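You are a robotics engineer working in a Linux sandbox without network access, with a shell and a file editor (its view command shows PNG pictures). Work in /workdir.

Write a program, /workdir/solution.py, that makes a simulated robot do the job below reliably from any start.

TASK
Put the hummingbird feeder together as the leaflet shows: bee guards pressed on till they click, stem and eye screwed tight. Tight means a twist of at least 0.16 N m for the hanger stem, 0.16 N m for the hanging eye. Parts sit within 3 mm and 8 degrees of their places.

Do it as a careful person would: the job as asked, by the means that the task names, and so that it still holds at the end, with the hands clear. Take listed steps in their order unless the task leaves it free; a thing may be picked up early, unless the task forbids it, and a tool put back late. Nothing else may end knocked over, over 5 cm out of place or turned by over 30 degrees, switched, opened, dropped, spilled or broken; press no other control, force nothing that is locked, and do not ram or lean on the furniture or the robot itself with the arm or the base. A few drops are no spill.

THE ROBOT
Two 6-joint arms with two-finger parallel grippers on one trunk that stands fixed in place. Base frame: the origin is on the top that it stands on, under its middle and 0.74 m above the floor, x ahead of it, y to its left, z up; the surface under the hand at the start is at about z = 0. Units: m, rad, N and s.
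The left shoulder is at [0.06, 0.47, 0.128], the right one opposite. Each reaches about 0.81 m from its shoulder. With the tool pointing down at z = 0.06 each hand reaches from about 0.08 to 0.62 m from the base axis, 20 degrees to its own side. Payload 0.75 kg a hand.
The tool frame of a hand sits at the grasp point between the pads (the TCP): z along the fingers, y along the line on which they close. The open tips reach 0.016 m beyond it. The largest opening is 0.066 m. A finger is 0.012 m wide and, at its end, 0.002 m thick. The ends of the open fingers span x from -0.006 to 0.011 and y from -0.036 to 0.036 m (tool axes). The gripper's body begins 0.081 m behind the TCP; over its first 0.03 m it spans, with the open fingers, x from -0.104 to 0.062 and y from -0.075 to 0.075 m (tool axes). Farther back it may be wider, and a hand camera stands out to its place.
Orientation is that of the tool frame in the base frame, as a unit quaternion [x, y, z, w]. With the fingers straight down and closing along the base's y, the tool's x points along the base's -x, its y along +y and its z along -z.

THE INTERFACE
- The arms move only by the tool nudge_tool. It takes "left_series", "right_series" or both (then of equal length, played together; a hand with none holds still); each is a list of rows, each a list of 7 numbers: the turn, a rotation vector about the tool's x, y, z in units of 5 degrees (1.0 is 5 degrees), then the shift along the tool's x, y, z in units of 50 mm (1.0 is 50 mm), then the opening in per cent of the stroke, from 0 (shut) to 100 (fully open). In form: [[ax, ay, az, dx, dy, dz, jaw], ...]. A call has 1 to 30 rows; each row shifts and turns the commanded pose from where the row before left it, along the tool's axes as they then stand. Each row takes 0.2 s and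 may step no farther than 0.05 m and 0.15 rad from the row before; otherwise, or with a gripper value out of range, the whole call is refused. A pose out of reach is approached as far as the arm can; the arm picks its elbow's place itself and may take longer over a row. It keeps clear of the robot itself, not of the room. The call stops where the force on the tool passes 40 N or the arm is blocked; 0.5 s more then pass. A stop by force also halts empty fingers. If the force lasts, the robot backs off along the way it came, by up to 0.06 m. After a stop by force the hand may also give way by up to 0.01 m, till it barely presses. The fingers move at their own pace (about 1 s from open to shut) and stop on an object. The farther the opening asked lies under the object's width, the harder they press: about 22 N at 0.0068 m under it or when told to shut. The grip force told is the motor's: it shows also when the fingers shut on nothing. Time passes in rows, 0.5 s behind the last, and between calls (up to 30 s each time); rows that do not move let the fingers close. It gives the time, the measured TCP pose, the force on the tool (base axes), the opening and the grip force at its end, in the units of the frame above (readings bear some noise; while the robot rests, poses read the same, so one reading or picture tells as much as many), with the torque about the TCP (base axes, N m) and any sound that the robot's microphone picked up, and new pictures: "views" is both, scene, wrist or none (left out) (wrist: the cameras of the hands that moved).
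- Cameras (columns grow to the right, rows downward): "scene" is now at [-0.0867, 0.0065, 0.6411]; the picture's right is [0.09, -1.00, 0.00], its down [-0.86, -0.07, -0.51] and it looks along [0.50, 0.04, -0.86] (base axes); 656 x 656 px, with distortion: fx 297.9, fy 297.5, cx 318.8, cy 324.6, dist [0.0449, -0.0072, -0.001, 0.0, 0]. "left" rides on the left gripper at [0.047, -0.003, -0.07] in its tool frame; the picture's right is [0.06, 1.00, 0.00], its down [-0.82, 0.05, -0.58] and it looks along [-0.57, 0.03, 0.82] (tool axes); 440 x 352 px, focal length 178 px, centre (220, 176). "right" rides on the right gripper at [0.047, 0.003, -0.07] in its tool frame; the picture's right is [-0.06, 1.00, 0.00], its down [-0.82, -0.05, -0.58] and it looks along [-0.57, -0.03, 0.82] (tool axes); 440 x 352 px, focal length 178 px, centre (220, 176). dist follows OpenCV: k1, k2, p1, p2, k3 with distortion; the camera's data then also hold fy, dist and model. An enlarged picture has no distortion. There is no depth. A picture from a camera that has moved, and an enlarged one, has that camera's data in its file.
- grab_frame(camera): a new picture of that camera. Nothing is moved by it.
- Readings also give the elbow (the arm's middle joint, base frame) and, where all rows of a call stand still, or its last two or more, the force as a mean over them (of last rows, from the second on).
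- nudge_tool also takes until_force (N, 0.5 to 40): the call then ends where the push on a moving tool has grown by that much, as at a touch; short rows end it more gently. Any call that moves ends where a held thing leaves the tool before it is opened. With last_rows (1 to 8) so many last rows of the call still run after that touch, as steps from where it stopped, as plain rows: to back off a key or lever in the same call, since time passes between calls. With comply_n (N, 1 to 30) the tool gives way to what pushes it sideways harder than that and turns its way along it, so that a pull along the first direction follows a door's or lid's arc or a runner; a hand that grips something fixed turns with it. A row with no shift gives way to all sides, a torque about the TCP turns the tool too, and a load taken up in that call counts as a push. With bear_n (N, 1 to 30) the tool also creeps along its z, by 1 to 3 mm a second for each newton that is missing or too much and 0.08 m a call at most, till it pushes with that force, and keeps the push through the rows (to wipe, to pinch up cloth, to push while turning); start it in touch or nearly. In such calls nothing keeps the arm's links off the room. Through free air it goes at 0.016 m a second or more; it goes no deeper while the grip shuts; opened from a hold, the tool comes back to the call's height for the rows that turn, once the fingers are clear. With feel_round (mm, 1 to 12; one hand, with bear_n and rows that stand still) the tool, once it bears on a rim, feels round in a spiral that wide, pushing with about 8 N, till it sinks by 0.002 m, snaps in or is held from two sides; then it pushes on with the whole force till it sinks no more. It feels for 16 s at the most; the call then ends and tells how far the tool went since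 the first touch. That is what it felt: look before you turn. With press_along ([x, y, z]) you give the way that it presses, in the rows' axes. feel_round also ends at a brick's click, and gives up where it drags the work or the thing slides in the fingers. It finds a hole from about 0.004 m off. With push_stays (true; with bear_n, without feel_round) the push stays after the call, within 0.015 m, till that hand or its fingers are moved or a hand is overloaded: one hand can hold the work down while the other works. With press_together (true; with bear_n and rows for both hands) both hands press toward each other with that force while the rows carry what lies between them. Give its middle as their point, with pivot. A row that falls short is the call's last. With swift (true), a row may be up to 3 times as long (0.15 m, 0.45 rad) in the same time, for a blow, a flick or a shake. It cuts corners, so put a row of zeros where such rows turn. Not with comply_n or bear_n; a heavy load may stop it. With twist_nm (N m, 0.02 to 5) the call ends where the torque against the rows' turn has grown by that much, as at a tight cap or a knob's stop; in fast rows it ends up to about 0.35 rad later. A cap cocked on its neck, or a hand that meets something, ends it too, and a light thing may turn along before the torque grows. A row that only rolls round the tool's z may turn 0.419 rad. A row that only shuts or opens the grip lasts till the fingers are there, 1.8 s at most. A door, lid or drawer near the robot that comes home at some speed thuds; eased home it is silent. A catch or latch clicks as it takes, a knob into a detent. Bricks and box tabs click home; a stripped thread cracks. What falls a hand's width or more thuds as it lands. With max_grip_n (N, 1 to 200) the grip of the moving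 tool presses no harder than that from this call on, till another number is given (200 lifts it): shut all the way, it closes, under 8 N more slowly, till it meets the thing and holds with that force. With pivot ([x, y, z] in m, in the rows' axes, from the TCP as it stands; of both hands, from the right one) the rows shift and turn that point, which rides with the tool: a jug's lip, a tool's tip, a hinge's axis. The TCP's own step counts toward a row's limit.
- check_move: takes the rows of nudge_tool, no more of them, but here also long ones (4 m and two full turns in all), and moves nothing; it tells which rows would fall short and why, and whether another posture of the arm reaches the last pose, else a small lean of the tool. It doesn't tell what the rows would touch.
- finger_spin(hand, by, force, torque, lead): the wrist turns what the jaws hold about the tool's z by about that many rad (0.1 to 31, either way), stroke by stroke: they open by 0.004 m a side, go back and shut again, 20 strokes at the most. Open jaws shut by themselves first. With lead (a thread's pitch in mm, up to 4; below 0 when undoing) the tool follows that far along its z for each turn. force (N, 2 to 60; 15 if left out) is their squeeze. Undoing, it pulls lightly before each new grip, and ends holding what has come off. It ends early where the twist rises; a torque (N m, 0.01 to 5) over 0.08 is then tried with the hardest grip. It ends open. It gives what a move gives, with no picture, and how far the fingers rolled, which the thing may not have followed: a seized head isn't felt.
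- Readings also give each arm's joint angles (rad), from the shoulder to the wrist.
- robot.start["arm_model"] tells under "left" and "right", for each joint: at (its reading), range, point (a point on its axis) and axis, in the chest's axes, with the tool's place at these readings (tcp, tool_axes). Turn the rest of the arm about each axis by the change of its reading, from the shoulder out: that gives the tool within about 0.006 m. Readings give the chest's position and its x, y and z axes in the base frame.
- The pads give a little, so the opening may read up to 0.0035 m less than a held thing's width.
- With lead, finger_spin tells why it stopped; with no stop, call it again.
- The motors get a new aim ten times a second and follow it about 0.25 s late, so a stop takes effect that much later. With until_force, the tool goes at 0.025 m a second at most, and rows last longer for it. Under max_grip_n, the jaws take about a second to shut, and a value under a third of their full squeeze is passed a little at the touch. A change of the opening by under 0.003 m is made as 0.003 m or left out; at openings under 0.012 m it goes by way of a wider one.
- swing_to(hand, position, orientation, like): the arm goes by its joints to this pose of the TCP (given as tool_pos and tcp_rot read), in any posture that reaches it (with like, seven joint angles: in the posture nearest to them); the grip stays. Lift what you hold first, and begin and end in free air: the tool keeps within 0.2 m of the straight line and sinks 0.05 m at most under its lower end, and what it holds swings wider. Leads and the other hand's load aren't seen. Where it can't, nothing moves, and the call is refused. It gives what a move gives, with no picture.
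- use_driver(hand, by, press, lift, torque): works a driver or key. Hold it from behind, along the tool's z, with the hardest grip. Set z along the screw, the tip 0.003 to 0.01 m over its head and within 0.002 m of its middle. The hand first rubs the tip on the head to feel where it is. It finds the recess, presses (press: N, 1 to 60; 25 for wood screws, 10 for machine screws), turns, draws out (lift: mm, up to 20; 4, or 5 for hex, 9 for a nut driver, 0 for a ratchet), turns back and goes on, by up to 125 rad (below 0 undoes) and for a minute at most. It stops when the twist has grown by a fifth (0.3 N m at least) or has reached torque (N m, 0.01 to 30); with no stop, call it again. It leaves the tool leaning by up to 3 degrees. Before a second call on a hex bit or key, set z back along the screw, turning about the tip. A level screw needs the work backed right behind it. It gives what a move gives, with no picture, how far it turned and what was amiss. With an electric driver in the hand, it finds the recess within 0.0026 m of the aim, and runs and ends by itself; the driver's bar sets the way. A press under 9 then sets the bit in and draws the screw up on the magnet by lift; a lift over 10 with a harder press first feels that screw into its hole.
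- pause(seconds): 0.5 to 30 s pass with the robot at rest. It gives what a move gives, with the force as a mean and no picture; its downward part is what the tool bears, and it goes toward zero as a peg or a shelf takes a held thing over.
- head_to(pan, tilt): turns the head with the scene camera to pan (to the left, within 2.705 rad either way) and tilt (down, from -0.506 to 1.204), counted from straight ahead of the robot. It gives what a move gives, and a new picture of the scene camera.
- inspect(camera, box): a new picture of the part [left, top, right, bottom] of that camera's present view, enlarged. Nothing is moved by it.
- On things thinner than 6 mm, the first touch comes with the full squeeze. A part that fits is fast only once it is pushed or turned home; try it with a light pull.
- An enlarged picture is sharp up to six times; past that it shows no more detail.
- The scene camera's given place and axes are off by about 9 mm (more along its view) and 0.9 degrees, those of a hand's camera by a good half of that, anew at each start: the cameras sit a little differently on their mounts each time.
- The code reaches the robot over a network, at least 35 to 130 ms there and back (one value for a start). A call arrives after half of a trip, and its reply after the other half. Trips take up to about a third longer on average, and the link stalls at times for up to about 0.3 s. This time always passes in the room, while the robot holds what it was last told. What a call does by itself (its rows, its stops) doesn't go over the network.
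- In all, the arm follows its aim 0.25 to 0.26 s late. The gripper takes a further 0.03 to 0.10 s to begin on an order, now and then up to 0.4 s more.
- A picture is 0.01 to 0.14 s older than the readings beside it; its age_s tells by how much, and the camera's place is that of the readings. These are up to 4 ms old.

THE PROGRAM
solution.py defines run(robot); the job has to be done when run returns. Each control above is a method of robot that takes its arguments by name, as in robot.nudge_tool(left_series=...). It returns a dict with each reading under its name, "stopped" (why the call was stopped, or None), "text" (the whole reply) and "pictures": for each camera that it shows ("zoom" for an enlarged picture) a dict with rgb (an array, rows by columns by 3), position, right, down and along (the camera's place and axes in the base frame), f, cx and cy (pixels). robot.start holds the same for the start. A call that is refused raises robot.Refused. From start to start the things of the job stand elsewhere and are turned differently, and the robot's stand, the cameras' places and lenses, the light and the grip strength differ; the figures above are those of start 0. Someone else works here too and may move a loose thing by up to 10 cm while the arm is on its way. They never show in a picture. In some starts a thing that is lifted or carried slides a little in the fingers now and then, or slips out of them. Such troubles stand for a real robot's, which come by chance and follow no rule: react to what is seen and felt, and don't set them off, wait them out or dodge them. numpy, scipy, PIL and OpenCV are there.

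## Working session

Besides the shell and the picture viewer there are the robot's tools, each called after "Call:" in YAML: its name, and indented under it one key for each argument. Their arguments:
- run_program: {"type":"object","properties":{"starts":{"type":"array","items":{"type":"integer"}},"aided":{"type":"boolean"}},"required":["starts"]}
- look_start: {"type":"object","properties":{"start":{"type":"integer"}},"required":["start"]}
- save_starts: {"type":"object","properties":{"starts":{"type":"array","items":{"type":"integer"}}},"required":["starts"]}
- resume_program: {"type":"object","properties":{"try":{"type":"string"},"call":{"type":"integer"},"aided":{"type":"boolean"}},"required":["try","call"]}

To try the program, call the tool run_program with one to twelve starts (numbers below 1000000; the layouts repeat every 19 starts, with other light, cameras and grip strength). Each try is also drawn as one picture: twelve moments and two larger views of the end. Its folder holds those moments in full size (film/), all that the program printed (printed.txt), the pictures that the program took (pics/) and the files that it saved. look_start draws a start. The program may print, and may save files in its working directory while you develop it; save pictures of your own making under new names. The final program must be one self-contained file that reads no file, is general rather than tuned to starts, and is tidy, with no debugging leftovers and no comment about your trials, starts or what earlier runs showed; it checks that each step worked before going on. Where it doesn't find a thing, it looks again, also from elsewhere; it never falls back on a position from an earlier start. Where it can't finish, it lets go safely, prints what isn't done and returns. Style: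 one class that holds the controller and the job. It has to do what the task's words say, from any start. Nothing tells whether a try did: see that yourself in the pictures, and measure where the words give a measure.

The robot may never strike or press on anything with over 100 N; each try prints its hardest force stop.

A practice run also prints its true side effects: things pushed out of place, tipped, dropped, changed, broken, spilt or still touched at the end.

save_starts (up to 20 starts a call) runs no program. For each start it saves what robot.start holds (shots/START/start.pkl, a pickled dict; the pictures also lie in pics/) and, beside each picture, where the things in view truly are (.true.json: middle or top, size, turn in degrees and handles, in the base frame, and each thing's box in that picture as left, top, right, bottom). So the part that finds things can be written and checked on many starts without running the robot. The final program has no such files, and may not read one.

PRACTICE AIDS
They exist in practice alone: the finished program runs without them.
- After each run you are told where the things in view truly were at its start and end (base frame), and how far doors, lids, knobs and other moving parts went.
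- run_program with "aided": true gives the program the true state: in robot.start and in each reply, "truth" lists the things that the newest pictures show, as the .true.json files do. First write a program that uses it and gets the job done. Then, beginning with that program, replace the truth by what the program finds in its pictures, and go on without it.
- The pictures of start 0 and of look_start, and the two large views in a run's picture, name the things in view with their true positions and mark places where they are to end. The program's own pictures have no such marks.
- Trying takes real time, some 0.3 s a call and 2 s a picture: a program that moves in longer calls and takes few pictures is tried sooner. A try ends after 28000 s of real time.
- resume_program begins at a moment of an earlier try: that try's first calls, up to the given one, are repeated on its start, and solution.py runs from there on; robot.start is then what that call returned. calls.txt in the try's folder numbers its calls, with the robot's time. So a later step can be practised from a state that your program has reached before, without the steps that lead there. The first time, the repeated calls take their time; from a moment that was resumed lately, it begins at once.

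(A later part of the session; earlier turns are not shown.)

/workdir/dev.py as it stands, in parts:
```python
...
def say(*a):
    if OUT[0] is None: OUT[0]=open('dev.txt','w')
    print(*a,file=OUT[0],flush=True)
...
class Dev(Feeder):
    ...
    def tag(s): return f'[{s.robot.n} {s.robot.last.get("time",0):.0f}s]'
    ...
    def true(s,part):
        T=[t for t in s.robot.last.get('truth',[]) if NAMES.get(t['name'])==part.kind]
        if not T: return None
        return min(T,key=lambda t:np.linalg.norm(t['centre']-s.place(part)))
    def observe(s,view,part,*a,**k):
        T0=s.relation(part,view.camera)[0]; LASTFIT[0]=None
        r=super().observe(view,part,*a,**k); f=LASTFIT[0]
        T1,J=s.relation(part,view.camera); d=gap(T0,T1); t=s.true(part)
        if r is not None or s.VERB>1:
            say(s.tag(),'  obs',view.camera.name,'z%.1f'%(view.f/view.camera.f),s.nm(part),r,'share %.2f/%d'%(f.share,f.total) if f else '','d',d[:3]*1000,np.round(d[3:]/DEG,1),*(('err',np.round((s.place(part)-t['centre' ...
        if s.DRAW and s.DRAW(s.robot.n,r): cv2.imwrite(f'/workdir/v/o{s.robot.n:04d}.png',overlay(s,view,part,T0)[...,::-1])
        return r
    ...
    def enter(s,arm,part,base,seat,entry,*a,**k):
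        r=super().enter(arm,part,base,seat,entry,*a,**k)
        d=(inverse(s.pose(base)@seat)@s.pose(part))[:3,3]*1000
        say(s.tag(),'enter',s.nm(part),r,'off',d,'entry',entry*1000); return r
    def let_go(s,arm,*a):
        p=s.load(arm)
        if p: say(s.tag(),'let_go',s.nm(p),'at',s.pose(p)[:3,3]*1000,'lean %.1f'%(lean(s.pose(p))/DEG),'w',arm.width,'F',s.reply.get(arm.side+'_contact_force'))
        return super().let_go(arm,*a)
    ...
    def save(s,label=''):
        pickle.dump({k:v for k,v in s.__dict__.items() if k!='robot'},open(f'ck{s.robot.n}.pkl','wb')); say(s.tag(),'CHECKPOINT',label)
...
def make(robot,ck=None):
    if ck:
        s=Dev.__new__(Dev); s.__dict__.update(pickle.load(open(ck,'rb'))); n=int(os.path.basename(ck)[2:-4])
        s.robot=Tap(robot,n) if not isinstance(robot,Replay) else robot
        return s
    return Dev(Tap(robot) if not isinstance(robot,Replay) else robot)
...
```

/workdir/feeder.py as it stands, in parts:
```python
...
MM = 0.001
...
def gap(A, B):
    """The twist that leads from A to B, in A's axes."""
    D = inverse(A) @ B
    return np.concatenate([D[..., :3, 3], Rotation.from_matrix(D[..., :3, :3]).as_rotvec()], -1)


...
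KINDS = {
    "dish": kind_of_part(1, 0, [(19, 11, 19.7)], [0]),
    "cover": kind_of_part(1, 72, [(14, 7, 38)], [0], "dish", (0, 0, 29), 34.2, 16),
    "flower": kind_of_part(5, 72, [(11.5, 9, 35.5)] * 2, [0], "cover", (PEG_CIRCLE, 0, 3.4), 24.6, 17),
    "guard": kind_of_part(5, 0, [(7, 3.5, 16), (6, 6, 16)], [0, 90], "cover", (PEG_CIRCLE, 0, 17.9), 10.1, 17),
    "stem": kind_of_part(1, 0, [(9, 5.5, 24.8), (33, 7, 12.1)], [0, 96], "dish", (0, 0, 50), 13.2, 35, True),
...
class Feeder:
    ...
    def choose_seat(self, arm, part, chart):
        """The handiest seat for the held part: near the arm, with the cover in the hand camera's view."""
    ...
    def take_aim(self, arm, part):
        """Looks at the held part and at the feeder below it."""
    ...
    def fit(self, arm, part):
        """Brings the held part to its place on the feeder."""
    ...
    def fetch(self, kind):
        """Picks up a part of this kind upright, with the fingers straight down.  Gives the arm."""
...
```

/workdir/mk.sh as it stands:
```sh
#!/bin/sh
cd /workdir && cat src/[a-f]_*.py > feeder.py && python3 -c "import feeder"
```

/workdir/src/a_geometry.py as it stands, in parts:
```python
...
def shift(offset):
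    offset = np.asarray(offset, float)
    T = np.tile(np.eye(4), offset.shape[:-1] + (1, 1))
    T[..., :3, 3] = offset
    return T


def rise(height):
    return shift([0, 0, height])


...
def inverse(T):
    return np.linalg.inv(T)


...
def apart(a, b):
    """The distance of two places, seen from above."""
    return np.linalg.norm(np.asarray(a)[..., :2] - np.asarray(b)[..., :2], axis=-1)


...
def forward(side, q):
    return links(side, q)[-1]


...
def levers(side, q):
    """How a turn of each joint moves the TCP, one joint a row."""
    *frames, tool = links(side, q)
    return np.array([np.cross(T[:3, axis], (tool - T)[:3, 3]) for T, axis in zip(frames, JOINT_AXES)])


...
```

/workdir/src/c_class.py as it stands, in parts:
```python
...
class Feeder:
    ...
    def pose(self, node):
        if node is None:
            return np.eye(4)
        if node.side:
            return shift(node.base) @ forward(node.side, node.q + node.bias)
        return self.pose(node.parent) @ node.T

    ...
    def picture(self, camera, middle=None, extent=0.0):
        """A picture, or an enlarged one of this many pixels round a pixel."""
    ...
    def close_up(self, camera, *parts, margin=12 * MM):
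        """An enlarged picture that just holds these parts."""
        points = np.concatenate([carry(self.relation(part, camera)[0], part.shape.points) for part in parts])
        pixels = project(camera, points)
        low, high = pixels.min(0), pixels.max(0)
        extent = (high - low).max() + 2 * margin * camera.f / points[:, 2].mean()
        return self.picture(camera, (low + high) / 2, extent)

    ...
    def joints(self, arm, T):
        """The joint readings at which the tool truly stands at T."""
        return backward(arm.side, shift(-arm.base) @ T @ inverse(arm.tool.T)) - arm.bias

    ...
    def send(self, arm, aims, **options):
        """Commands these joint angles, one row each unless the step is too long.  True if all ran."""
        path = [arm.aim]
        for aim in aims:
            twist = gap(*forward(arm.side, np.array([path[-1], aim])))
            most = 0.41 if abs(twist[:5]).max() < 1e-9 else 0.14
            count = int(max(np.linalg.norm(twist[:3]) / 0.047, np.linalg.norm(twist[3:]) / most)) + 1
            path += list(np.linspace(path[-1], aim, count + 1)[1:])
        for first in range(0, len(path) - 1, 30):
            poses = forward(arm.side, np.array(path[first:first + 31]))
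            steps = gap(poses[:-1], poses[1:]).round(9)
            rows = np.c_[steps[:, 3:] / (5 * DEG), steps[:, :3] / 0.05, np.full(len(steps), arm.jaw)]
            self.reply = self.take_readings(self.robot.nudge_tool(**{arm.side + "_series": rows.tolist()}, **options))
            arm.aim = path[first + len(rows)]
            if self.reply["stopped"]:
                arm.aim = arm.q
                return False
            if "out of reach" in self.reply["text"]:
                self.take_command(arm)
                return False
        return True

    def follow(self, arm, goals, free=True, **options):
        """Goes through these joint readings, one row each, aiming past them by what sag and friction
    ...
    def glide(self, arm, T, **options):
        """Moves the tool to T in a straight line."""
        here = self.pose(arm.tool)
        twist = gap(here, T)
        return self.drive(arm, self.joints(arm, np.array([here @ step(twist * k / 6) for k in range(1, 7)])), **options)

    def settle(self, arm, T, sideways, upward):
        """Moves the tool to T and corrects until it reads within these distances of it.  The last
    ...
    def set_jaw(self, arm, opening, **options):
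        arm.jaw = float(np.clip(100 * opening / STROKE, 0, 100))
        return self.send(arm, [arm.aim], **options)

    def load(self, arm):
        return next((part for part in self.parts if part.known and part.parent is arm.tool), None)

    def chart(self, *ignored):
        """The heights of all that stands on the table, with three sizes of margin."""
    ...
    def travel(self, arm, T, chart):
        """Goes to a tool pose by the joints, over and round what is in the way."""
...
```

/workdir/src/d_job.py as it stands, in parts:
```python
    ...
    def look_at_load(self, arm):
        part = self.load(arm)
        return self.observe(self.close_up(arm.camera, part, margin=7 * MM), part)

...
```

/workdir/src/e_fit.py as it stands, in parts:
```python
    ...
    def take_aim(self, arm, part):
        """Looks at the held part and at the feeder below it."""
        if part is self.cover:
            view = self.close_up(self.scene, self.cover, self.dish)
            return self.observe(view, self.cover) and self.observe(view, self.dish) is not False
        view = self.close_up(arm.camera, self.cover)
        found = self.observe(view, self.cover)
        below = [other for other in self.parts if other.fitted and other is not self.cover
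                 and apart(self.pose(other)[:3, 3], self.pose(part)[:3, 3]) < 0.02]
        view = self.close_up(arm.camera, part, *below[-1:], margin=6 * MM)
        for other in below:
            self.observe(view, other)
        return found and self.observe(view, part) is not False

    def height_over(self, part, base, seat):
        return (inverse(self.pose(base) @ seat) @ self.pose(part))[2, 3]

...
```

```bash
cd /workdir; awk '/CHECKPOINT prepared/{f=1} f' runs/013_start12/dev.txt | cut -c1-170
```

```text
[69 108s] CHECKPOINT prepared
[69 108s] fetch cover
[69 108s] pick left cover1 [402 384  23]/180
[70 112s]   go r 16 [ 280 -471  248] e [-0.3 -1.  -1.6] dq [-1  2  4 -5 -1  6] b [-1  2] F [1.5, 0.5, 1.3] 
[71 115s]   go l 9 [403 385  64] e [1.4 1.4 0.6] dq [ 6 -3  1 -1 -6  7] b [ 1 -3] F [-0.4, 0.2, 1.1] 
[72 115s]   obs left z1.0 cover1 True share 0.95/733 d [ 0.56 -0.49  0.86] [ 0.   0.1 -0.1] err [ 7.9  9.  -0. ] tilt 0
[73 117s]   go l 5 [404 384  23] e [ 1.1  0.6 -0.1] dq [  2  -2   4   1 -11  -1] b [ 1 -4] F [0.2, 0.4, 0.8] 
[75 118s]   obs left z1.0 cover1 True share 0.92/614 d [-0.77  0.52 -0.34] [ 0.  -0.2  0.4] err [ 7.4  8.4 -0.1] tilt 0
[76 120s]   go l 4 [402 384  60] e [ 0.1 -0.2 -2.2] dq [ 1  7 -1 -3 -2  4] b [-1 -4] F [0.8, -0.3, -3.0] 
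[76 120s] fetch -> left w [36.0, 42.9]
[76 120s] CHECKPOINT holding cover
[76 120s] fit left cover1
[77 124s]   go l 13 [204 138 102] e [-0.5 -0.1  0.7] dq [-2 -2  0  2  0 -2] b [-1 -4] F [-0.1, 0.5, -2.0] 
[78 124s]   obs left z1.0 cover1 True share 0.97/613 d [-0.03  0.1  -0.03] [-0.1 -0.1  0. ] err [6.6 7.9 0.1] tilt 0
[79 124s]   obs scene z5.1 cover1 True share 0.95/1385 d [0.13 0.7  1.35] [-0.1  0.  -0. ] err [7.1 8.  0.4] tilt 0
[79 124s]   obs scene z5.1 dish0 True share 1.00/110 d [-0.84 -2.28 -0.04] [-0. -0. -0.] err [6.7 9.3 1.4] tilt 0
[80 127s]   go l 7 [262   2 103] e [-1.7  1.   2.1] dq [ -3 -10  10   2  -3  -3] b [ 3 -9] F [-0.9, 3.4, -1.6] 
[81 127s]   obs scene z6.0 cover1 True share 0.93/1609 d [0.31 0.16 0.73] [ 0.1 -0.1  0.1] err [6.3 8.6 0.4] tilt 0
[82 129s]   go l 3 [263  -1  90] e [-1.  -1.6  1.3] dq [-2 -1 -3 -1 -1  1] b [ 3 -9] F [-0.8, 0.6, -1.5] 
[83 130s]   go l 2 [264   1  89] e [ 0.2  0.3 -0.4] dq [0 0 1 1 0 1] b [ 3 -9] F [-0.5, 1.1, -1.3] 
[84 131s]   go l 3 [265   0  85] e [ 1.  -2.1  6.3] dq [  0 -12   0   2  -9  -1] b [ 3 -9] F [-1.0, 1.9, 4.8] 
[84 131s] enter cover1 False off [-0.48 -1.73 34.47] entry 34.2
[85 133s]   go l 3 [263   1  99] e [-0.5 -0.4 -1. ] dq [-1  2 -1 -2  0 -2] b [ 3 -9] F [0.0, -1.0, -1.5] 
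[86 133s]   obs scene z6.0 cover1 True share 0.94/1592 d [-0.03  0.06  0.24] [-0.  -0.1 -0. ] err [6.2 9.  0.2] tilt 0
[87 134s]   go l 2 [264   0  88] e [-0.1 -1.4  0.1] dq [-1  0 -1  0 -6 -2] b [ 3 -9] F [1.5, -2.2, -0.9] 
[88 136s]   go l 2 [264   0  88] e [ 0.5 -0.9  0.1] dq [ 0  0 -1  1 -4 -3] b [ 3 -9] F [0.3, -0.1, -0.1] 
[89 137s]   go l 2 [264   1  88] e [-0.   0.2  0. ] dq [0 0 0 0 1 2] b [ 3 -9] F [-0.6, 1.5, -1.1] 
[90 138s]   go l 3 [264   1  80] e [ 1.  -0.8  1.5] dq [ 0 -2 -1  4 -4 -1] b [ 3 -9] F [-0.2, -0.1, -0.7] 
[90 138s] enter cover1 True off [ 0.54 -0.8  29.67] entry 34.2
[91 140s]   go l 5 [264   0  50] e [-0.1 -1.6  2.9] dq [-1 -2 -7 -1  3 -2] b [ 3 -9] F [-0.3, 0.0, 4.8] 
[91 140s] let_go cover1 at [260.78  -2.34  29.32] lean 0.3 w 0.0357 F [-0.3, 0.0, 4.8]
[93 143s]   go l 4 [263   1  91] e [-0.7  0.8  0.1] dq [ 0 -2  4 -3  1  2] b [0 0] F [-0.1, -0.5, -1.8] 
[93 143s] CHECKPOINT fitted cover
[93 143s] fetch flower
[93 143s] pick right flower4 [ 351 -293   19]/180
[94 148s]   go l 17 [280 470 249] e [-0.1 -0.  -0.8] dq [-3 -2  4  3 -4 -3] b [ 0 -1] F [1.6, 0.4, 0.8] 
[95 151s]   go r 12 [ 352 -293   58] e [ 0.6 -0.  -0. ] dq [-3  2 -3  3  2 -1] b [-1  2] F [0.3, 0.5, 0.9] 
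[96 151s]   obs right z1.0 flower4 True share 0.99/90 d [ 0.37  0.52 -0.05] [-0.   0.   0.4] err [ 8.  10.4 -0.7] tilt 0
[97 153s]   go r 5 [ 353 -293   19] e [ 1.1 -0.6  0.2] dq [-4  0  0  2 -2 -5] b [-1  2] F [-0.1, 0.5, 1.4] 
[99 154s]   obs right z3.4 flower4 True share 0.73/267 d [ 0.59 -0.12 -1.02] [-1.3  0.9  0.2] err [ 7.8 10.1 -1. ] tilt 0
[100 156s]   go r 4 [ 352 -293   58] e [-0.5 -0.1 -0.8] dq [ 2  5 -3 -3  6  4] b [-3  2] F [-0.2, 0.1, -2.0] 
[100 156s] fetch -> right w [51.9, 32.5]
[100 156s] CHECKPOINT holding flower
[100 156s] fit right flower4
[101 160s]   go r 11 [265 -57  95] e [-1.  -1.1  1.3] dq [ 0 -5  4  3  2  0] b [-1  1] F [-1.5, -3.4, 0.2] 
[102 160s]   obs right z1.3 cover1 True share 0.85/940 d [-0.33 -0.26  1.26] [ 0.1 -0.1  0.3] err [ 6.8 11.1 -0.6] tilt 0
[103 160s]   obs right z3.5 flower4 True share 0.77/280 d [ 0.1   0.09 -0.29] [-0.2 -0.1 -0.1] err [ 6.4 11.8 -1.3] tilt 1
[104 161s]   go r 3 [267 -57  83] e [ 0.7 -0.5  1.7] dq [ 0 -4  1 -4  0  3] b [0 1] F [-0.4, 0.4, 0.4] 
[105 163s]   go r 2 [267 -56  83] e [0.2 0.1 1.8] dq [ 0 -4  0  0  0  1] b [1 1] F [0.2, -1.0, 0.4] 
[106 164s]   go r 3 [266 -57  73] e [-0.3  0.2  1.4] dq [ 1 -3  0  0  1  0] b [1 1] F [-1.5, -0.2, 0.2] 
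[106 164s] enter flower4 True off [-1.1   0.22 19.87] entry 24.6
[107 166s]   go r 4 [266 -57  53] e [-0.2  0.1  2.8] dq [ 0 -5 -2  0  5 -5] b [1 1] F [-0.9, 0.2, 5.4] 
[107 166s] let_go flower4 at [267.02 -58.21  33.35] lean 0.1 w 0.0325 F [-0.9, 0.2, 5.4]
[109 169s]   go r 4 [266 -58  91] e [-0.3 -0.7 -0.9] dq [-1  2  0  1  4 -3] b [0 0] F [0.3, -0.3, -1.2] 
[109 169s] CHECKPOINT fitted flower
[109 169s] fetch flower
[109 169s] pick right flower6 [ 193 -160   19]/180
[110 172s]   go r 8 [ 194 -160   58] e [ 0.9  0.4 -0.3] dq [ 0  2 -1 -3 -2 -1] b [0 0] F [1.2, 1.3, -0.4] 
[111 172s]   obs right z1.0 flower6 True share 0.99/88 d [0.97 2.2  0.07] [-0.  -0.  -0.4] err [ 7.4 11.3 -0.7] tilt 0
[112 174s]   go r 5 [ 193 -157   20] e [0.7 1.3 1.2] dq [ 0 -3 -1 -2 -4  2] b [0 0] F [0.6, 0.2, 1.0] 
[113 175s]   go r 2 [ 192 -159   20] e [-0.3 -0.5  1. ] dq [ 0 -5  2  1  1 -3] b [1 0] F [-0.3, -0.3, -0.5] 
[115 176s]   obs right z3.4 flower6 True share 0.83/270 d [ 0.62 -0.16 -0.65] [-0.6  0.4  0.3] err [ 6.5 12.4 -0.8] tilt 0
[116 178s]   go r 4 [ 193 -161   58] e [-0.  -1.3 -1.7] dq [-1  4  2 -2  1 -1] b [1 0] F [0.0, -0.4, -2.0] 
[116 178s] fetch -> right w [51.9, 32.5]
[116 178s] CHECKPOINT holding flower
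[116 178s] fit right flower6
[117 182s]   go r 12 [210 -24  95] e [ 0.6 -0.5  0.1] dq [ 0  2 -3 -3  5 -4] b [1 0] F [-0.6, -2.6, -0.7] 
[118 182s]   obs right z1.3 cover1 True share 0.92/927 d [-0.13 -0.07  0.64] [ 0.  -0.   0.2] err [ 6.7 11.  -0.4] tilt 0
[119 182s]   obs right z3.6 flower6 True share 0.82/283 d [ 0.06  0.04 -0.17] [0.1 0.  0.1] err [ 8.6 11.3 -1.6] tilt 0
[120 183s]   go r 3 [210 -23  83] e [0.5 0.6 1. ] dq [ 0  2 -6 -3  5  0] b [1 2] F [-0.4, 1.5, 1.2] 
[121 185s]   go r 2 [211 -24  82] e [ 0.7 -0.3 -0.9] dq [-1  2  1 -1 -1 -3] b [1 2] F [0.1, 1.5, -0.3] 
[122 186s]   go r 2 [209 -24  83] e [-0.6 -0.2  0.2] dq [ 1  0 -1  0  3  2] b [1 2] F [0.4, 1.0, -0.2] 
[123 187s]   go r 3 [209 -25  72] e [ 0.4 -0.3  0.2] dq [-1 -1  1 -1  0  1] b [1 2] F [-0.2, -1.4, 0.0] 
[123 187s] enter flower6 True off [-0.27 -1.74 18.75] entry 24.6
[124 189s]   go r 4 [210 -24  53] e [0.3 0.1 1.8] dq [-1  1 -8  1 12 -3] b [1 2] F [-0.2, -0.8, 7.3] 
[124 189s] let_go flower6 at [208.41 -24.95  32.52] lean 0.3 w 0.0325 F [-0.2, -0.8, 7.3]
[126 192s]   go r 4 [210 -26  91] e [ 0.1 -1.3 -0.6] dq [ 1 -3  7 -4 -4  1] b [ 0 -3] F [0.5, -0.5, -2.0] 
[126 192s] CHECKPOINT fitted flower
[126 192s] fetch guard
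[126 192s] pick right guard8 [ 278 -222   20]/180
[127 195s]   go r 9 [ 280 -221   62] e [2.  1.4 1.9] dq [-3  0 -8  2  3  0] b [0 1] F [0.3, 0.9, 0.9] 
[128 195s]   obs right z1.0 guard8 True share 0.98/41 d [-0.64 -0.16 -0.01] [ 0. -0. -0.] err [ 6.9  9.7 -0. ] tilt 0
[129 197s]   go r 5 [ 280 -223   20] e [ 1.7 -0.4  0.2] dq [-4  2 -3 -3  1 -1] b [0 1] F [0.5, 0.2, 0.7] 
[130 198s]   go r 2 [ 279 -222   20] e [ 0.5 -0.5 -0.1] dq [-1  0  1 -2 -1 -4] b [0 1] F [-0.5, 0.0, -0.7] 
[132 199s]   obs right z5.3 guard8 True share 0.83/169 d [ 0.05  0.17 -0.1 ] [-0.1 -0.5 -0.1] err [6.7 9.4 0.1] tilt 0
[133 201s]   go r 4 [ 279 -222   58] e [ 0.  -0.3 -1.6] dq [ 2  3  2 -4 -4  1] b [0 1] F [-0.8, 0.8, -1.6] 
[133 201s] fetch -> right w [51.9, 14.2]
[133 201s] CHECKPOINT holding guard
```

View /workdir/runs/013_start12/film.png

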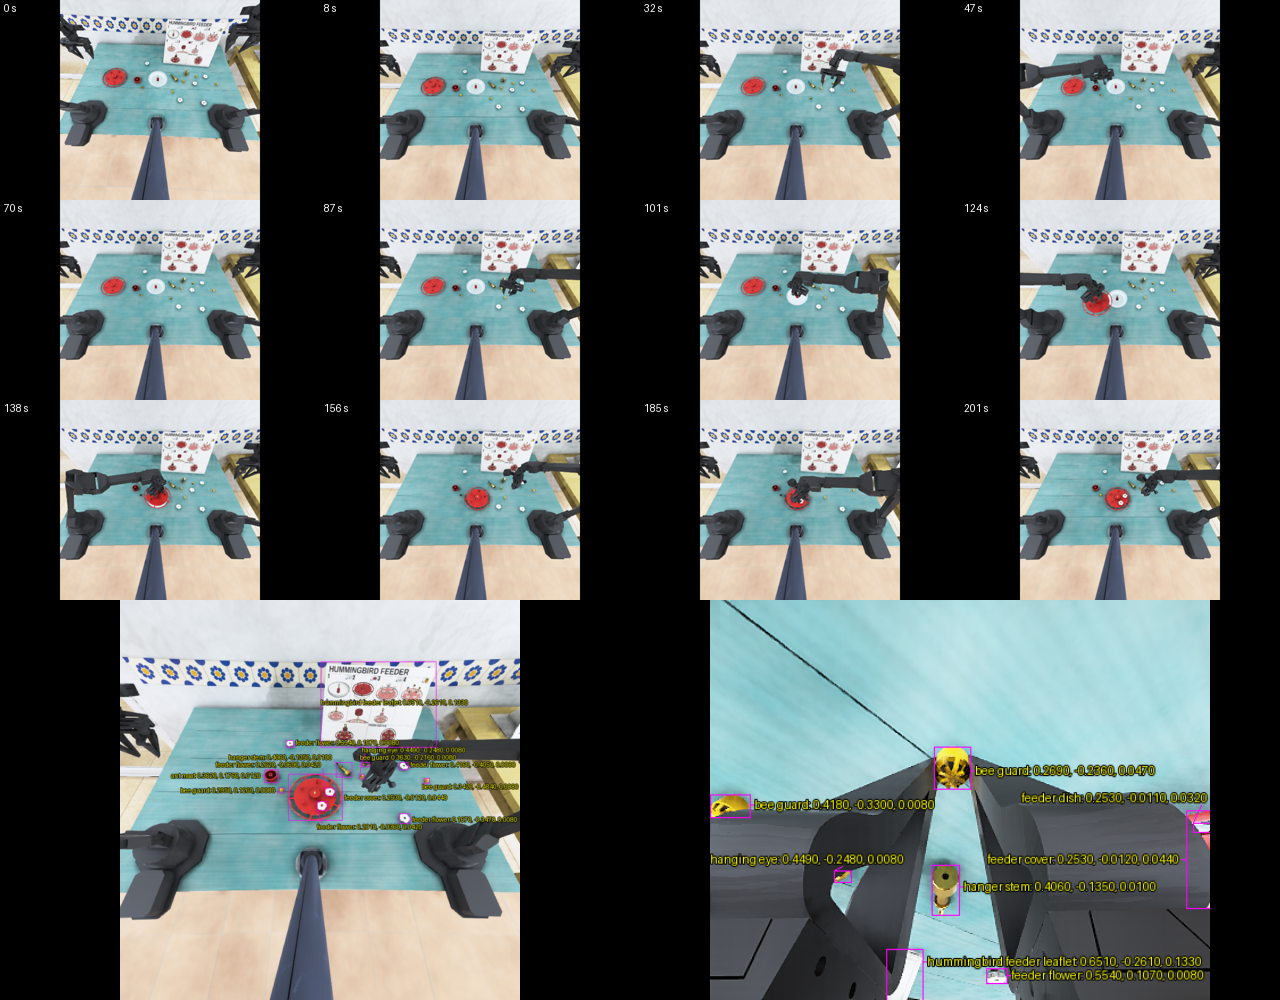

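```bash
cd /workdir; cat > solution.py <<'E'
import sys; sys.path.insert(0,'/workdir')
from dev import *
def run(robot):
    s=make(robot,'/workdir/runs/013_start12/ck133.pkl')
    fs=s.free_seats
    def free_seats(kind):
        base,seats=fs(kind)
        if kind=='guard': seats=seats[[any(p.fitted and p.kind=='flower' and apart(p.T[:3,3],T[:3,3])<.01 for p in s.parts) for T in seats]]
        return base,seats
    s.free_seats=free_seats
    push=s.push
    def push2(arm,f):
        for f in (2,5,8,11,14,18,22,26):
            push(arm,f); p=s.load(arm)
            say('push',f,'z',s.pose(p)[:3,3]*1000,'F',s.reply[arm.side+'_contact_force'],arm.width)
        s.observe(s.close_up(arm.camera,p,margin=7*MM),p)
    s.push=push2
    a=s.arms[1]; s.fit(a,s.load(a)); del s.push, s.free_seats; s.save('guard on')
    s.DRAW=lambda n,r: True
    a=s.fetch('stem'); del s.DRAW; s.save('holding stem')
E
```

```text
(no output)
```

Call:
resume_program:
  try: "013_start12"
  call: 133
  aided: true

```text
start 12: the program ran to its end; ended at 257 s after 38 calls; force stops 0; side effects: feeder stem is still touched; picture: runs/014_start12/film.png
truly, at the start (base frame, m): feeder dish middle [0.372, 0.002, 0.032], turned -87.0 degrees; feeder cover middle [0.392, 0.373, 0.014], turned 134.0 degrees; feeder flower middle [0.186, -0.172, 0.008], turned 58.0 degrees; feeder flower middle [0.343, -0.305, 0.008], turned -41.0 degrees; feeder flower middle [0.167, -0.347, 0.008], turned 135.0 degrees; feeder flower middle [0.554, 0.107, 0.008], turned 37.0 degrees; feeder flower middle [0.416, -0.405, 0.008], turned 171.0 degrees; ant moat middle [0.362, 0.176, 0.012], turned 17.0 degrees; bee guard middle [0.342, -0.484, 0.008], turned 166.0 degrees;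 bee guard middle [0.262, -0.12, 0.008], turned 22.0 degrees; bee guard middle [0.295, 0.126, 0.008], turned -169.0 degrees; bee guard middle [0.363, -0.216, 0.008], turned -50.0 degrees; bee guard middle [0.418, -0.33, 0.008], turned 18.0 degrees; hanger stem middle [0.406, -0.135, 0.01], turned 35.0 degrees; hanging eye middle [0.449, -0.248, 0.008], turned -120.0 degrees; hummingbird feeder leaflet middle [0.651, -0.261, 0.133], turned -96.0 degrees
truly, at the end (base frame, m): feeder dish middle [0.253, -0.011, 0.032], turned -28.0 degrees; feeder cover middle [0.253, -0.012, 0.044], turned 153.0 degrees; feeder flower middle [0.202, -0.038, 0.042], turned 7.0 degrees; feeder flower middle [0.262, -0.07, 0.042], turned 6.0 degrees; feeder flower middle [0.167, -0.347, 0.008], turned 135.0 degrees; feeder flower middle [0.554, 0.107, 0.008], turned 37.0 degrees; feeder flower middle [0.416, -0.405, 0.008], turned 171.0 degrees; ant moat middle [0.362, 0.176, 0.012], turned 17.0 degrees; bee guard middle [0.342, -0.484, 0.008], turned 166.0 degrees; bee guard middle [0.262, -0.069, 0.057], turned 74.0 degrees; bee guard middle [0.295, 0.126, 0.008], turned -169.0 degrees; hanger stem middle [0.27, -0.213, 0.082], turned -39.0 degrees; hanging eye middle [0.449, -0.248, 0.008], turned -120.0 degrees; hummingbird feeder leaflet middle [0.651, -0.261, 0.133], turned -96.0 degrees
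```

```bash
cd /workdir; cat runs/014*/dev.txt | cut -c1-190
```

```text
[133 201s] fit right guard8
[134 205s]   go r 13 [267 -55  94] e [-0.5 -0.9 -0.3] dq [-1 -1  2  2  2  4] b [0 1] F [-1.2, -2.1, -0.1] 
[135 205s]   obs right z1.3 cover1 True share 0.82/841 d [-0.28  0.58  0.1 ] [-0.  -0.   0.6] err [ 7.9 11.1 -0.3] tilt 0
[136 205s]   obs right z4.0 flower4 True share 0.65/234 d [ 1.36 -0.46  0.28] [-0.   0.   1.1] err [ 7.3 12.3 -1.3] tilt 0
[136 205s]   obs right z4.0 guard8 True share 0.88/124 d [-0.01  0.02  0.08] [ 0.  -0.1  0. ] err [ 7.4 10.6 -0.2] tilt 1
[137 207s]   go r 3 [268 -54  83] e [ 0.4 -0.   1.4] dq [-1 -1 -3 -1  3  5] b [0 1] F [-0.6, 0.1, 0.8] 
[138 208s]   go r 3 [268 -54  74] e [0.6 1.2 3. ] dq [ 1 -7  1 -1 -6  2] b [0 1] F [0.3, 0.6, 0.4] 
[138 208s] enter guard8 True off [ 0.62 -0.23  7.07] entry 10.1
[139 210s]   go r 3 [269 -53  69] e [0.9 0.6 4.5] dq [-1 -6 -7 -1  7 -1] b [0 1] F [0.6, -0.9, 11.7] 
push 2 z [268.87 -57.95  49.78] F [-0.1, 1.5, 6.7] 0.0142
push 5 z [269.   -58.06  49.8 ] F [-0.4, 0.7, 7.7] 0.0142
push 8 z [268.98 -58.4   49.69] F [-0.4, -0.3, 12.7] 0.0142
[143 214s]   EXTRA {'heard': 'snap'}
push 11 z [268.71 -58.78  48.73] F [-0.2, 1.2, 14.1] 0.0142
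push 14 z [268.72 -58.68  48.63] F [-0.5, -0.9, 20.1] 0.0142
push 18 z [269.01 -59.64  47.24] F [0.5, 1.8, 21.1] 0.0139
push 22 z [269.45 -60.82  45.97] F [-0.2, 0.7, 28.9] 0.0139
push 26 z [269.45 -60.92  45.87] F [-1.0, -0.2, 34.6] 0.0139
[148 218s]   obs right z5.4 guard8 False share 0.83/159 d [ 0.  0. -0.] [ 0. -0.  0.] err [ 6.7 10.  -2.9] tilt 2
[148 218s] let_go guard8 at [269.79 -61.07  46.12] lean 0.6 w 0.0139 F [-1.0, -0.2, 34.6]
[150 221s]   go r 4 [268 -57 104] e [-0.  -1.7 -1.3] dq [ 0  2  2 -3  5  1] b [0 0] F [-0.7, 0.1, -1.2] 
[150 221s] CHECKPOINT guard on
[150 221s] fetch stem
[150 221s] relay stem12
[150 221s] pick right stem12 [ 410 -128   17]/150
[151 225s]   go r 13 [ 412 -129   57] e [ 1.9 -1.3 -0.2] dq [-4  5 -9 -2  5 -3] b [-1  4] F [-4.0, -4.4, 0.6] 
[152 225s]   obs right z1.0 stem12 True share 0.83/157 d [ 0.07 -0.46 -0.72] [ 0.   0.3 -0. ] err [ 6.9  9.  -0.4] tilt 96
[153 227s]   go r 5 [ 411 -129   18] e [ 1.2 -0.9  0.7] dq [-2 -4  5 -3 -5  3] b [0 3] F [0.5, 0.5, 1.5] 
[154 228s]   go r 2 [ 410 -128   16] e [ 0.5 -0.2 -1.3] dq [ 0  2  1 -3 -4  0] b [0 3] F [-2.6, -2.0, 0.6] 
[156 230s]   obs right z1.6 stem12 True share 0.87/272 d [ 0.2  -1.68 -0.55] [ 0.8 -0.1 -0.2] err [ 6.8  8.7 -1.2] tilt 96
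[157 232s]   go r 4 [ 410 -129   51] e [-0.7 -1.3 -5.7] dq [ 0  7  9 -4 -6 -3] b [-3 -1] F [1.2, 0.1, -2.2] 
[157 232s] put_down right stem12 [ 275 -200    0]/0
[159 239s]   go r 30 [ 283 -204   80] e [ 2.  -1.1 -0.7] dq [-2 -2 -5 -9 -5  2] b [-3  0] F [1.0, 0.3, -0.4] 
[160 239s]   obs right z1.7 stem12 True share 0.89/278 d [ 0.04 -0.01 -0.03] [-0.  -0.   0.2] err [ 5.  10.1 -0.7] tilt 0
[161 241s]   go r 4 [ 283 -203   45] e [ 1.6  0.1 -1.2] dq [ -1  -2  -2  -4 -10   2] b [-3  0] F [1.2, -0.1, -0.1] 
[162 243s]   go r 3 [ 283 -204   40] e [ 1.8 -0.2  1.9] dq [-3 -8 -1 -1 -3  4] b [-3  0] F [-0.9, -1.2, 7.0] 
[162 243s] let_go stem12 at [ 277.32 -200.12   -0.7 ] lean 0.6 w 0.011 F [-0.9, -1.2, 7.0]
[164 246s]   go r 5 [ 283 -205   87] e [ 1.1 -1.4 -3.3] dq [-3  4  0 -9 -7  1] b [-1  0] F [0.0, -0.5, -2.4] 
[164 246s] pick right stem12 [ 277 -200   20]/180
[165 250s]   go r 15 [ 278 -201  120] e [ 1.1 -0.5  1. ] dq [-1 -4  1 -5 -3 -1] b [0 0] F [0.0, 0.8, 0.6] 
[166 250s]   obs right z1.0 stem12 True share 0.91/67 d [-1.06  1.56 -0.1 ] [-0.1 -0.   0. ] err [ 6.8 10.  -0.1] tilt 0
[167 253s]   go r 8 [ 281 -200   20] e [ 2.7 -0.2  0.5] dq [-4 -2  0 -5 -7 -3] b [0 0] F [0.1, -0.2, 1.4] 
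[168 254s]   go r 2 [ 279 -201   20] e [-0.3 -0.7 -0.2] dq [ 0  0  0 -1  3 -1] b [0 0] F [-0.5, 0.3, -0.8] 
[170 255s]   obs right z1.0 stem12 True share 0.84/199 d [ 1.01 -0.73 -0.3 ] [ 0.   0.2 -1.7] err [6.7 9.9 0.2] tilt 0
[171 257s]   go r 4 [ 278 -201   58] e [-0.8 -1.1 -2.3] dq [ 0  6  2 -1  2  1] b [-2  0] F [-0.7, -0.2, -2.6] 
[171 257s] fetch -> right w [51.9, 23.5]
[171 257s] CHECKPOINT holding stem
```

```bash
cd /workdir; cat > solution.py <<'E'
import sys; sys.path.insert(0,'/workdir')
from dev import *
def run(robot):
    s=make(robot,'/workdir/runs/014_start12/ck171.pkl'); s.VERB=1
    arm=s.arms[1]; part=s.load(arm); spec=KINDS['stem']; chart=s.chart()
    base,seat=s.choose_seat(arm,part,chart)
    at=lambda h: s.pose(base)@seat@rise(h)@inverse(part.T)
    s.travel(arm,at((spec.entry+spec.hover)*MM),chart)
    s.DRAW=lambda n,r: True
    s.take_aim(arm,part); s.DRAW=None
    s.enter(arm,part,base,seat,spec.entry*MM); s.save('entered')
    def st(tag):
        t=s.true(part); d=s.true(s.dish); c=s.true(s.cover); r=s.reply
        say(s.tag(),tag,'q5 %.3f lag %.3f'%(arm.q[5],arm.aim[5]-arm.q[5]),'off',(inverse(s.pose(base)@seat)@s.pose(part))[:3,3]*1000,'F',r['right_contact_force'],'T',r['right_ft_torque'],'w',arm.width,r['right_grip_force'],'true',t and (t['centre'],t['yaw'],t['tilt']),d and d['yaw'],c and c['yaw'],r['stopped'] or '')
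    s.push(arm,4); st('pushed'); say('in hand',part.T[:3,3]*1000)
    for stroke in range(6):
        while arm.aim[5]<2.0:
            ok=s.send(arm,[arm.aim+[0,0,0,0,0,.2*k] for k in (1,2,3,4)]); st('roll')
            if abs(s.reply['right_ft_torque'][2])>0.12: s.save('tight'); return
        s.picture(s.scene); st('seen')
        w=arm.width; s.let_go(arm,10*MM); s.send(arm,[arm.aim*[1,1,1,1,1,0]+[0,0,0,0,0,-2.7]]); s.set_jaw(arm,0); s.push(arm,4); st('regrip'); s.save()
E
```

```text
(no output)
```

Call:
resume_program:
  try: "014_start12"
  call: 171
  aided: true

```text
start 12: the program crashed; ended at 276 s after 16 calls; force stops 0; side effects: none; picture: runs/015_start12/film.png
truly, at the start (base frame, m): feeder dish middle [0.372, 0.002, 0.032], turned -87.0 degrees; feeder cover middle [0.392, 0.373, 0.014], turned 134.0 degrees; feeder flower middle [0.186, -0.172, 0.008], turned 58.0 degrees; feeder flower middle [0.343, -0.305, 0.008], turned -41.0 degrees; feeder flower middle [0.167, -0.347, 0.008], turned 135.0 degrees; feeder flower middle [0.554, 0.107, 0.008], turned 37.0 degrees; feeder flower middle [0.416, -0.405, 0.008], turned 171.0 degrees; ant moat middle [0.362, 0.176, 0.012], turned 17.0 degrees; bee guard middle [0.342, -0.484, 0.008], turned 166.0 degrees; bee guard middle [0.262, -0.12, 0.008], turned 22.0 degrees; bee guard middle [0.295, 0.126, 0.008], turned -169.0 degrees; bee guard middle [0.363, -0.216, 0.008], turned -50.0 degrees; bee guard middle [0.418, -0.33, 0.008], turned 18.0 degrees; hanger stem middle [0.406, -0.135, 0.01], turned 35.0 degrees; hanging eye middle [0.449, -0.248, 0.008], turned -120.0 degrees; hummingbird feeder leaflet middle [0.651, -0.261, 0.133], turned -96.0 degrees
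truly, at the end (base frame, m): feeder dish middle [0.254, -0.012, 0.032], turned -28.0 degrees; feeder cover middle [0.255, -0.013, 0.044], turned 152.0 degrees; feeder flower middle [0.203, -0.038, 0.042], turned 6.0 degrees; feeder flower middle [0.263, -0.07, 0.041], turned 6.0 degrees; feeder flower middle [0.167, -0.347, 0.008], turned 135.0 degrees; feeder flower middle [0.554, 0.107, 0.008], turned 37.0 degrees; feeder flower middle [0.416, -0.405, 0.008], turned 171.0 degrees; ant moat middle [0.362, 0.176, 0.012], turned 17.0 degrees; bee guard middle [0.342, -0.484, 0.008], turned 166.0 degrees; bee guard middle [0.263, -0.07, 0.057], turned 74.0 degrees; bee guard middle [0.295, 0.126, 0.008], turned -169.0 degrees; bee guard middle [0.363, -0.216, 0.008], turned -50.0 degrees; bee guard middle [0.418, -0.33, 0.008], turned 18.0 degrees; hanger stem middle [0.319, -0.042, 0.044], turned 64.0 degrees; hanging eye middle [0.449, -0.248, 0.008], turned -120.0 degrees
Traceback (most recent call last):
  File "solution.py", line 21, in run
    w=arm.width; s.let_go(arm,10*MM); s.send(arm,[arm.aim*[1,1,1,1,1,0]+[0,0,0,0,0,-2.7]]); s.set_jaw(arm,0); s.push(arm,4); st('regrip'); s.save()
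                                      ~~~~~~^^^^^^^^^^^^^^^^^^^^^^^^^^^^^^^^^^^^^^^^^^^^^^
  File "/workdir/feeder.py", line 867, in send
    self.reply = self.take_readings(self.robot.nudge_tool(**{arm.side + "_series": rows.tolist()}, **options))
                                    ~~~~~~~~~~~~~~~~~~~~~^^^^^^^^^^^^^^^^^^^^^^^^^^^^^^^^^^^^^^^^^^^^^^^^^^^^
  File "/workdir/dev.py", line 19, in call
    try: r=getattr(s.r,name)(**kw)
           ~~~~~~~~~~~~~~~~~^^^^^^
Refused: row 1 steps farther than a row can; nothing moved
```

```bash
cd /workdir; cat runs/015*/dev.txt | cut -c1-200
```

```text
[172 260s]   go r 10 [261  -2 118] e [-1.2 -1.8 -0.1] dq [ 2 -8 14 -4 -5  1] b [ 1 -7] F [-1.2, -2.8, -1.3] 
[173 260s]   obs right z1.0 cover1 True share 0.85/550 d [ 0.19  0.35 -0.02] [ 0.1 -0.   0.2] err [ 7.8 11.  -0. ] tilt 0
[174 260s]   obs right z1.0 stem12 True share 0.74/200 d [ 0.05 -0.07 -0.07] [ 0.   0.1 -0.4] err [ 7.  10.7  0.3] tilt 0
[175 262s]   go r 4 [264   1  89] e [2.1 0.4 1.4] dq [-2 -1 -3 -4 -2  3] b [ 1 -7] F [-0.7, 0.2, -0.2] 
[176 264s]   go r 2 [262   1  88] e [0.3 0.4 1. ] dq [ 0 -3  2 -1 -4  1] b [ 1 -7] F [-0.3, -0.8, -1.3] 
[177 265s]   go r 3 [262   1  84] e [0.5 1.2 6.2] dq [  0 -12  -1  -1  -2   0] b [ 1 -7] F [-1.2, -2.2, 5.9] 
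[177 265s] enter stem12 False off [-1.15 -0.12 13.32] entry 13.2
[177 265s] CHECKPOINT entered
[178 266s] pushed q5 -2.566 lag 0.000 off [-1.26 -0.04 13.34] F [-0.6, -0.7, 5.4] T [0.03, -0.04, -0.05] w 0.0235 32.9 true ([0.255, -0.01, 0.108], -36.0, 1) -28.0 153.0 
in hand [-1.44  0.18 20.13]
[179 268s] roll q5 -1.784 lag 0.018 off [-2.37  1.29 13.42] F [0.0, -1.6, 5.4] T [-0.01, -0.01, 0.07] w 0.0235 33.2 true ([0.256, -0.009, 0.108], -82.0, 1) -28.0 153.0 
[180 269s] roll q5 -0.983 lag 0.016 off [-3.27  2.37 13.42] F [-0.1, -2.6, 5.0] T [0.0, 0.02, 0.06] w 0.0235 32.9 true ([0.258, -0.009, 0.108], -128.0, 1) -28.0 153.0 
[181 270s] roll q5 -0.180 lag 0.014 off [-3.77  3.34 13.4 ] F [0.0, -1.7, 6.2] T [0.0, -0.02, 0.02] w 0.0235 32.1 true ([0.259, -0.009, 0.108], -174.0, 1) -28.0 153.0 
[182 272s] roll q5 0.617 lag 0.017 off [-3.91  4.53 13.4 ] F [0.4, -2.3, 7.5] T [-0.08, 0.06, 0.03] w 0.0235 33.1 true ([0.261, -0.01, 0.108], 141.0, 1) -28.0 153.0 
[183 273s] roll q5 1.419 lag 0.015 off [-3.25  5.31 13.4 ] F [-0.7, -1.9, 5.5] T [0.0, 0.0, 0.06] w 0.0235 33.1 true ([0.261, -0.011, 0.108], 95.0, 1) -28.0 153.0 
[184 275s] roll q5 2.219 lag 0.015 off [-2.02  5.34 13.41] F [0.2, -1.6, 6.3] T [-0.05, -0.01, 0.06] w 0.0235 33.0 true ([0.26, -0.012, 0.108], 49.0, 1) -28.0 153.0 
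[185 275s] seen q5 2.219 lag 0.015 off [-2.02  5.34 13.41] F [0.2, -1.6, 6.3] T [-0.05, -0.01, 0.06] w 0.0235 33.0 true ([0.26, -0.012, 0.108], 49.0, 1) -28.0 153.0 
[185 275s] let_go stem12 at [266.25  -1.41  63.61] lean 0.7 w 0.0235 F [0.2, -1.6, 6.3]
187 REFUSED nudge_tool row 1 steps farther than a row can; nothing moved
```

View /workdir/v/o0174.png

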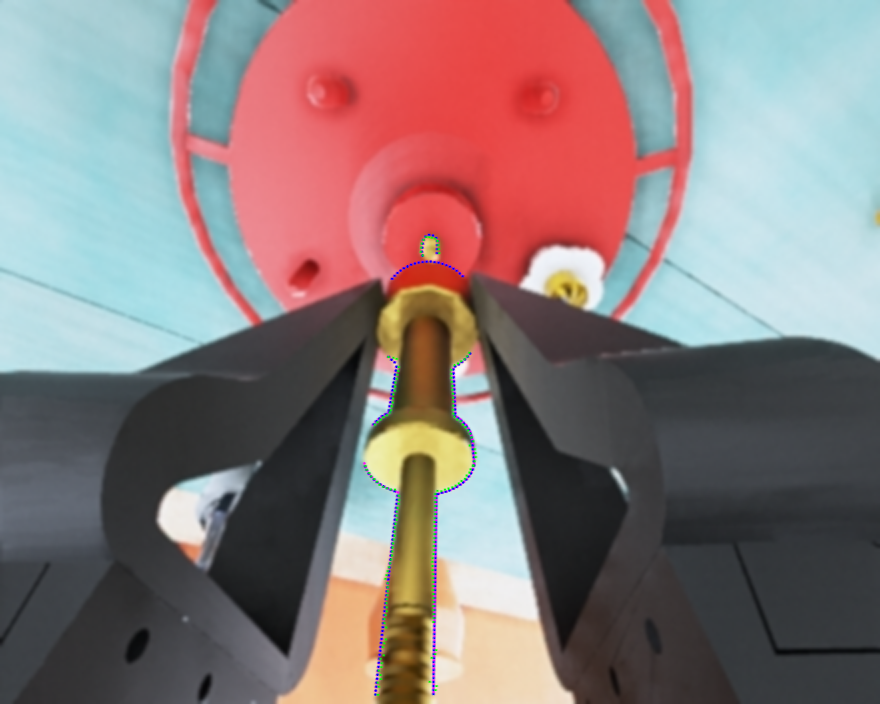

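```bash
cd /workdir; python3 - <<'E'
def sub(path,old,new):
    s=open(path).read(); assert old in s,old; open(path,'w').write(s.replace(old,new,1))
sub('src/c_class.py','''            twist = gap(*forward(arm.side, np.array([path[-1], aim])))
            most = 0.41 if abs(twist[:5]).max() < 1e-9 else 0.14
            count = int(max(np.linalg.norm(twist[:3]) / 0.047, np.linalg.norm(twist[3:]) / most)) + 1
''','''            twist, change = gap(*forward(arm.side, np.array([path[-1], aim]))), aim - path[-1]
            angle = max(np.linalg.norm(twist[3:]), abs(change).max())
            count = int(max(np.linalg.norm(twist[:3]) / 0.047, angle / (0.14 if change[:5].any() else 0.41))) + 1
''')
sub('src/e_fit.py','''        view = self.close_up(arm.camera, part, *below[-1:], margin=6 * MM)
        for other in below:
            self.observe(view, other)
        return found and self.observe(view, part) is not False
''','''        held = self.observe(view, part) if part.kind == "stem" else self.look_at_load(arm)
        if below:
            self.observe(self.close_up(arm.camera, below[0], margin=6 * MM), below[0])
        return found and held is not False
''')
E
./mk.sh; cat > solution.py <<'E'
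import sys; sys.path.insert(0,'/workdir')
from dev import *
def run(robot):
    s=make(robot,'/workdir/runs/014_start12/ck171.pkl'); s.VERB=0
    arm=s.arms[1]; part=s.load(arm); spec=KINDS['stem']; chart=s.chart()
    base,seat=s.choose_seat(arm,part,chart); entry=spec.entry*MM
    at=lambda h: s.pose(base)@seat@rise(h)@inverse(part.T)
    s.travel(arm,at((spec.entry+spec.hover)*MM),chart)
    s.DRAW=lambda n,r: True
    s.take_aim(arm,part); s.DRAW=None
    off=lambda: (s.pose(part)-s.pose(base)@seat)[:3,3]*1000
    s.glide(arm,at(entry+4*MM),pace=.5); s.save('over')
    for dx,dy in ((0,0),(0,0),(1,0),(-1,0),(0,1),(0,-1),(1,1),(-1,-1),(1,-1),(-1,1),(0,0)):
        at_entry = s.joints(arm, shift([dx*MM,dy*MM,0])@at(entry))
        up = np.eye(6)[1] / levers(arm.side, at_entry)[1, 2]
        over = shift(arm.base) @ forward(arm.side, at_entry + 3 * MM * up + arm.bias) @ arm.tool.T
        ok=s.settle(arm, over, 0.5 * MM, 1.5 * MM); a=off()
        way = entry - 4 * MM - s.height_over(part, base, seat)
        s.follow(arm, arm.q + np.linspace(0, way, 4)[1:, None] * up, free=False); b=off()
        say(s.tag(),(dx,dy),ok,'over',a,'down',b,'F',s.reply['right_contact_force'],s.true(part)['centre'],(s.true(s.dish) or {}).get('centre'))
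        if b[2]<12.5: s.save('in')
        s.follow(arm,[arm.q+(entry+4*MM-s.height_over(part,base,seat))*up],free=False)
E
```

```text
(no output)
```

Call:
resume_program:
  try: "014_start12"
  call: 171
  aided: true

```text
start 12: the program ran to its end; ended at 356 s after 78 calls; force stops 0; side effects: feeder stem is still touched; picture: runs/016_start12/film.png
truly, at the start (base frame, m): feeder dish middle [0.372, 0.002, 0.032], turned -87.0 degrees; feeder cover middle [0.392, 0.373, 0.014], turned 134.0 degrees; feeder flower middle [0.186, -0.172, 0.008], turned 58.0 degrees; feeder flower middle [0.343, -0.305, 0.008], turned -41.0 degrees; feeder flower middle [0.167, -0.347, 0.008], turned 135.0 degrees; feeder flower middle [0.554, 0.107, 0.008], turned 37.0 degrees; feeder flower middle [0.416, -0.405, 0.008], turned 171.0 degrees; ant moat middle [0.362, 0.176, 0.012], turned 17.0 degrees; bee guard middle [0.342, -0.484, 0.008], turned 166.0 degrees; bee guard middle [0.262, -0.12, 0.008], turned 22.0 degrees; bee guard middle [0.295, 0.126, 0.008], turned -169.0 degrees; bee guard middle [0.363, -0.216, 0.008], turned -50.0 degrees; bee guard middle [0.418, -0.33, 0.008], turned 18.0 degrees; hanger stem middle [0.406, -0.135, 0.01], turned 35.0 degrees; hanging eye middle [0.449, -0.248, 0.008], turned -120.0 degrees; hummingbird feeder leaflet middle [0.651, -0.261, 0.133], turned -96.0 degrees
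truly, at the end (base frame, m): feeder dish middle [0.255, -0.011, 0.032], turned -28.0 degrees; feeder cover middle [0.255, -0.012, 0.044], turned 152.0 degrees; feeder flower middle [0.203, -0.037, 0.042], turned 7.0 degrees; feeder flower middle [0.263, -0.07, 0.042], turned 6.0 degrees; feeder flower middle [0.167, -0.347, 0.008], turned 135.0 degrees; feeder flower middle [0.554, 0.107, 0.008], turned 37.0 degrees; ant moat middle [0.362, 0.176, 0.012], turned 17.0 degrees; bee guard middle [0.295, 0.126, 0.008], turned -169.0 degrees; bee guard middle [0.363, -0.216, 0.008], turned -50.0 degrees; bee guard middle [0.418, -0.33, 0.008], turned 18.0 degrees; hanger stem middle [0.252, -0.011, 0.111], turned -36.0 degrees; hanging eye middle [0.449, -0.248, 0.008], turned -120.0 degrees
```

```bash
cd /workdir; cat runs/016*/dev.txt | cut -c1-200
```

```text
[173 260s]   obs right z1.1 cover1 True share 0.88/618 d [ 0.33  0.18 -0.11] [0.1 0.  0.4] err [ 7.8 11.  -0. ] tilt 0
[173 260s]   obs right z1.1 stem12 True share 0.76/186 d [ 0.07 -0.12 -0.1 ] [-0.   0.1 -0.6] err [6.3 9.8 0.3] tilt 0
[174 260s]   obs right z5.9 dish0 True share 0.66/83 d [-0.35  0.24  0.12] [ 0.  -0.1 -0. ] err [ 7.6 10.4 25.3] tilt 0
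[175 263s] CHECKPOINT over
[182 272s] (0, 0) False over [ 1.11  0.53 16.94] down [ 1.59  0.98 13.43] F [-1.4, -1.4, 2.6] [0.255, -0.01, 0.108] [0.253, -0.011, 0.032]
[190 282s] (0, 0) False over [ 0.86  1.02 16.62] down [ 0.9   1.2  13.38] F [-2.4, -4.2, 3.5] [0.254, -0.01, 0.108] [0.253, -0.011, 0.032]
[198 292s] (1, 0) False over [ 2.9  -0.18 17.05] down [ 2.52  0.64 13.51] F [-1.5, -2.0, 4.8] [0.256, -0.01, 0.108] [0.253, -0.011, 0.032]
[202 297s] (-1, 0) True over [-1.21  0.2  15.54] down [ 0.41 -0.17  9.64] F [-1.4, -1.2, -0.4] [0.251, -0.013, 0.103] [0.253, -0.011, 0.032]
[202 297s] CHECKPOINT in
[210 307s] (0, 1) False over [ 0.7   1.59 16.99] down [ 1.27  0.61 10.76] F [-1.3, -1.4, 0.1] [0.252, -0.012, 0.104] [0.253, -0.011, 0.032]
[210 307s] CHECKPOINT in
[218 317s] (0, -1) False over [ 0.13 -1.06 16.34] down [ 1.13 -0.35 11.64] F [0.0, -0.6, -0.1] [0.252, -0.013, 0.105] [0.254, -0.011, 0.032]
[218 317s] CHECKPOINT in
[226 327s] (1, 1) False over [ 1.51  1.47 17.09] down [ 1.7   1.66 15.29] F [-1.4, -3.3, 5.9] [0.252, -0.012, 0.108] [0.254, -0.012, 0.032]
[234 337s] (-1, -1) False over [-0.56 -0.77 16.57] down [ 0.11 -0.47 14.8 ] F [0.1, -0.1, 1.8] [0.251, -0.013, 0.107] [0.254, -0.011, 0.032]
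[240 345s] (1, -1) True over [ 1.41 -0.65 16.85] down [ 2.12 -0.08 11.76] F [0.5, 0.6, 0.8] [0.252, -0.013, 0.104] [0.254, -0.012, 0.032]
[240 345s] CHECKPOINT in
[245 351s] (-1, 1) True over [-0.48  1.66 16.18] down [-0.24  2.84 15.2 ] F [-0.9, -2.4, 3.8] [0.25, -0.011, 0.108] [0.255, -0.011, 0.032]
[248 355s] (0, 0) True over [-0.1   0.47 15.4 ] down [ 0.11  0.93 14.91] F [-1.2, -0.8, 6.0] [0.251, -0.013, 0.108] [0.255, -0.011, 0.032]
```

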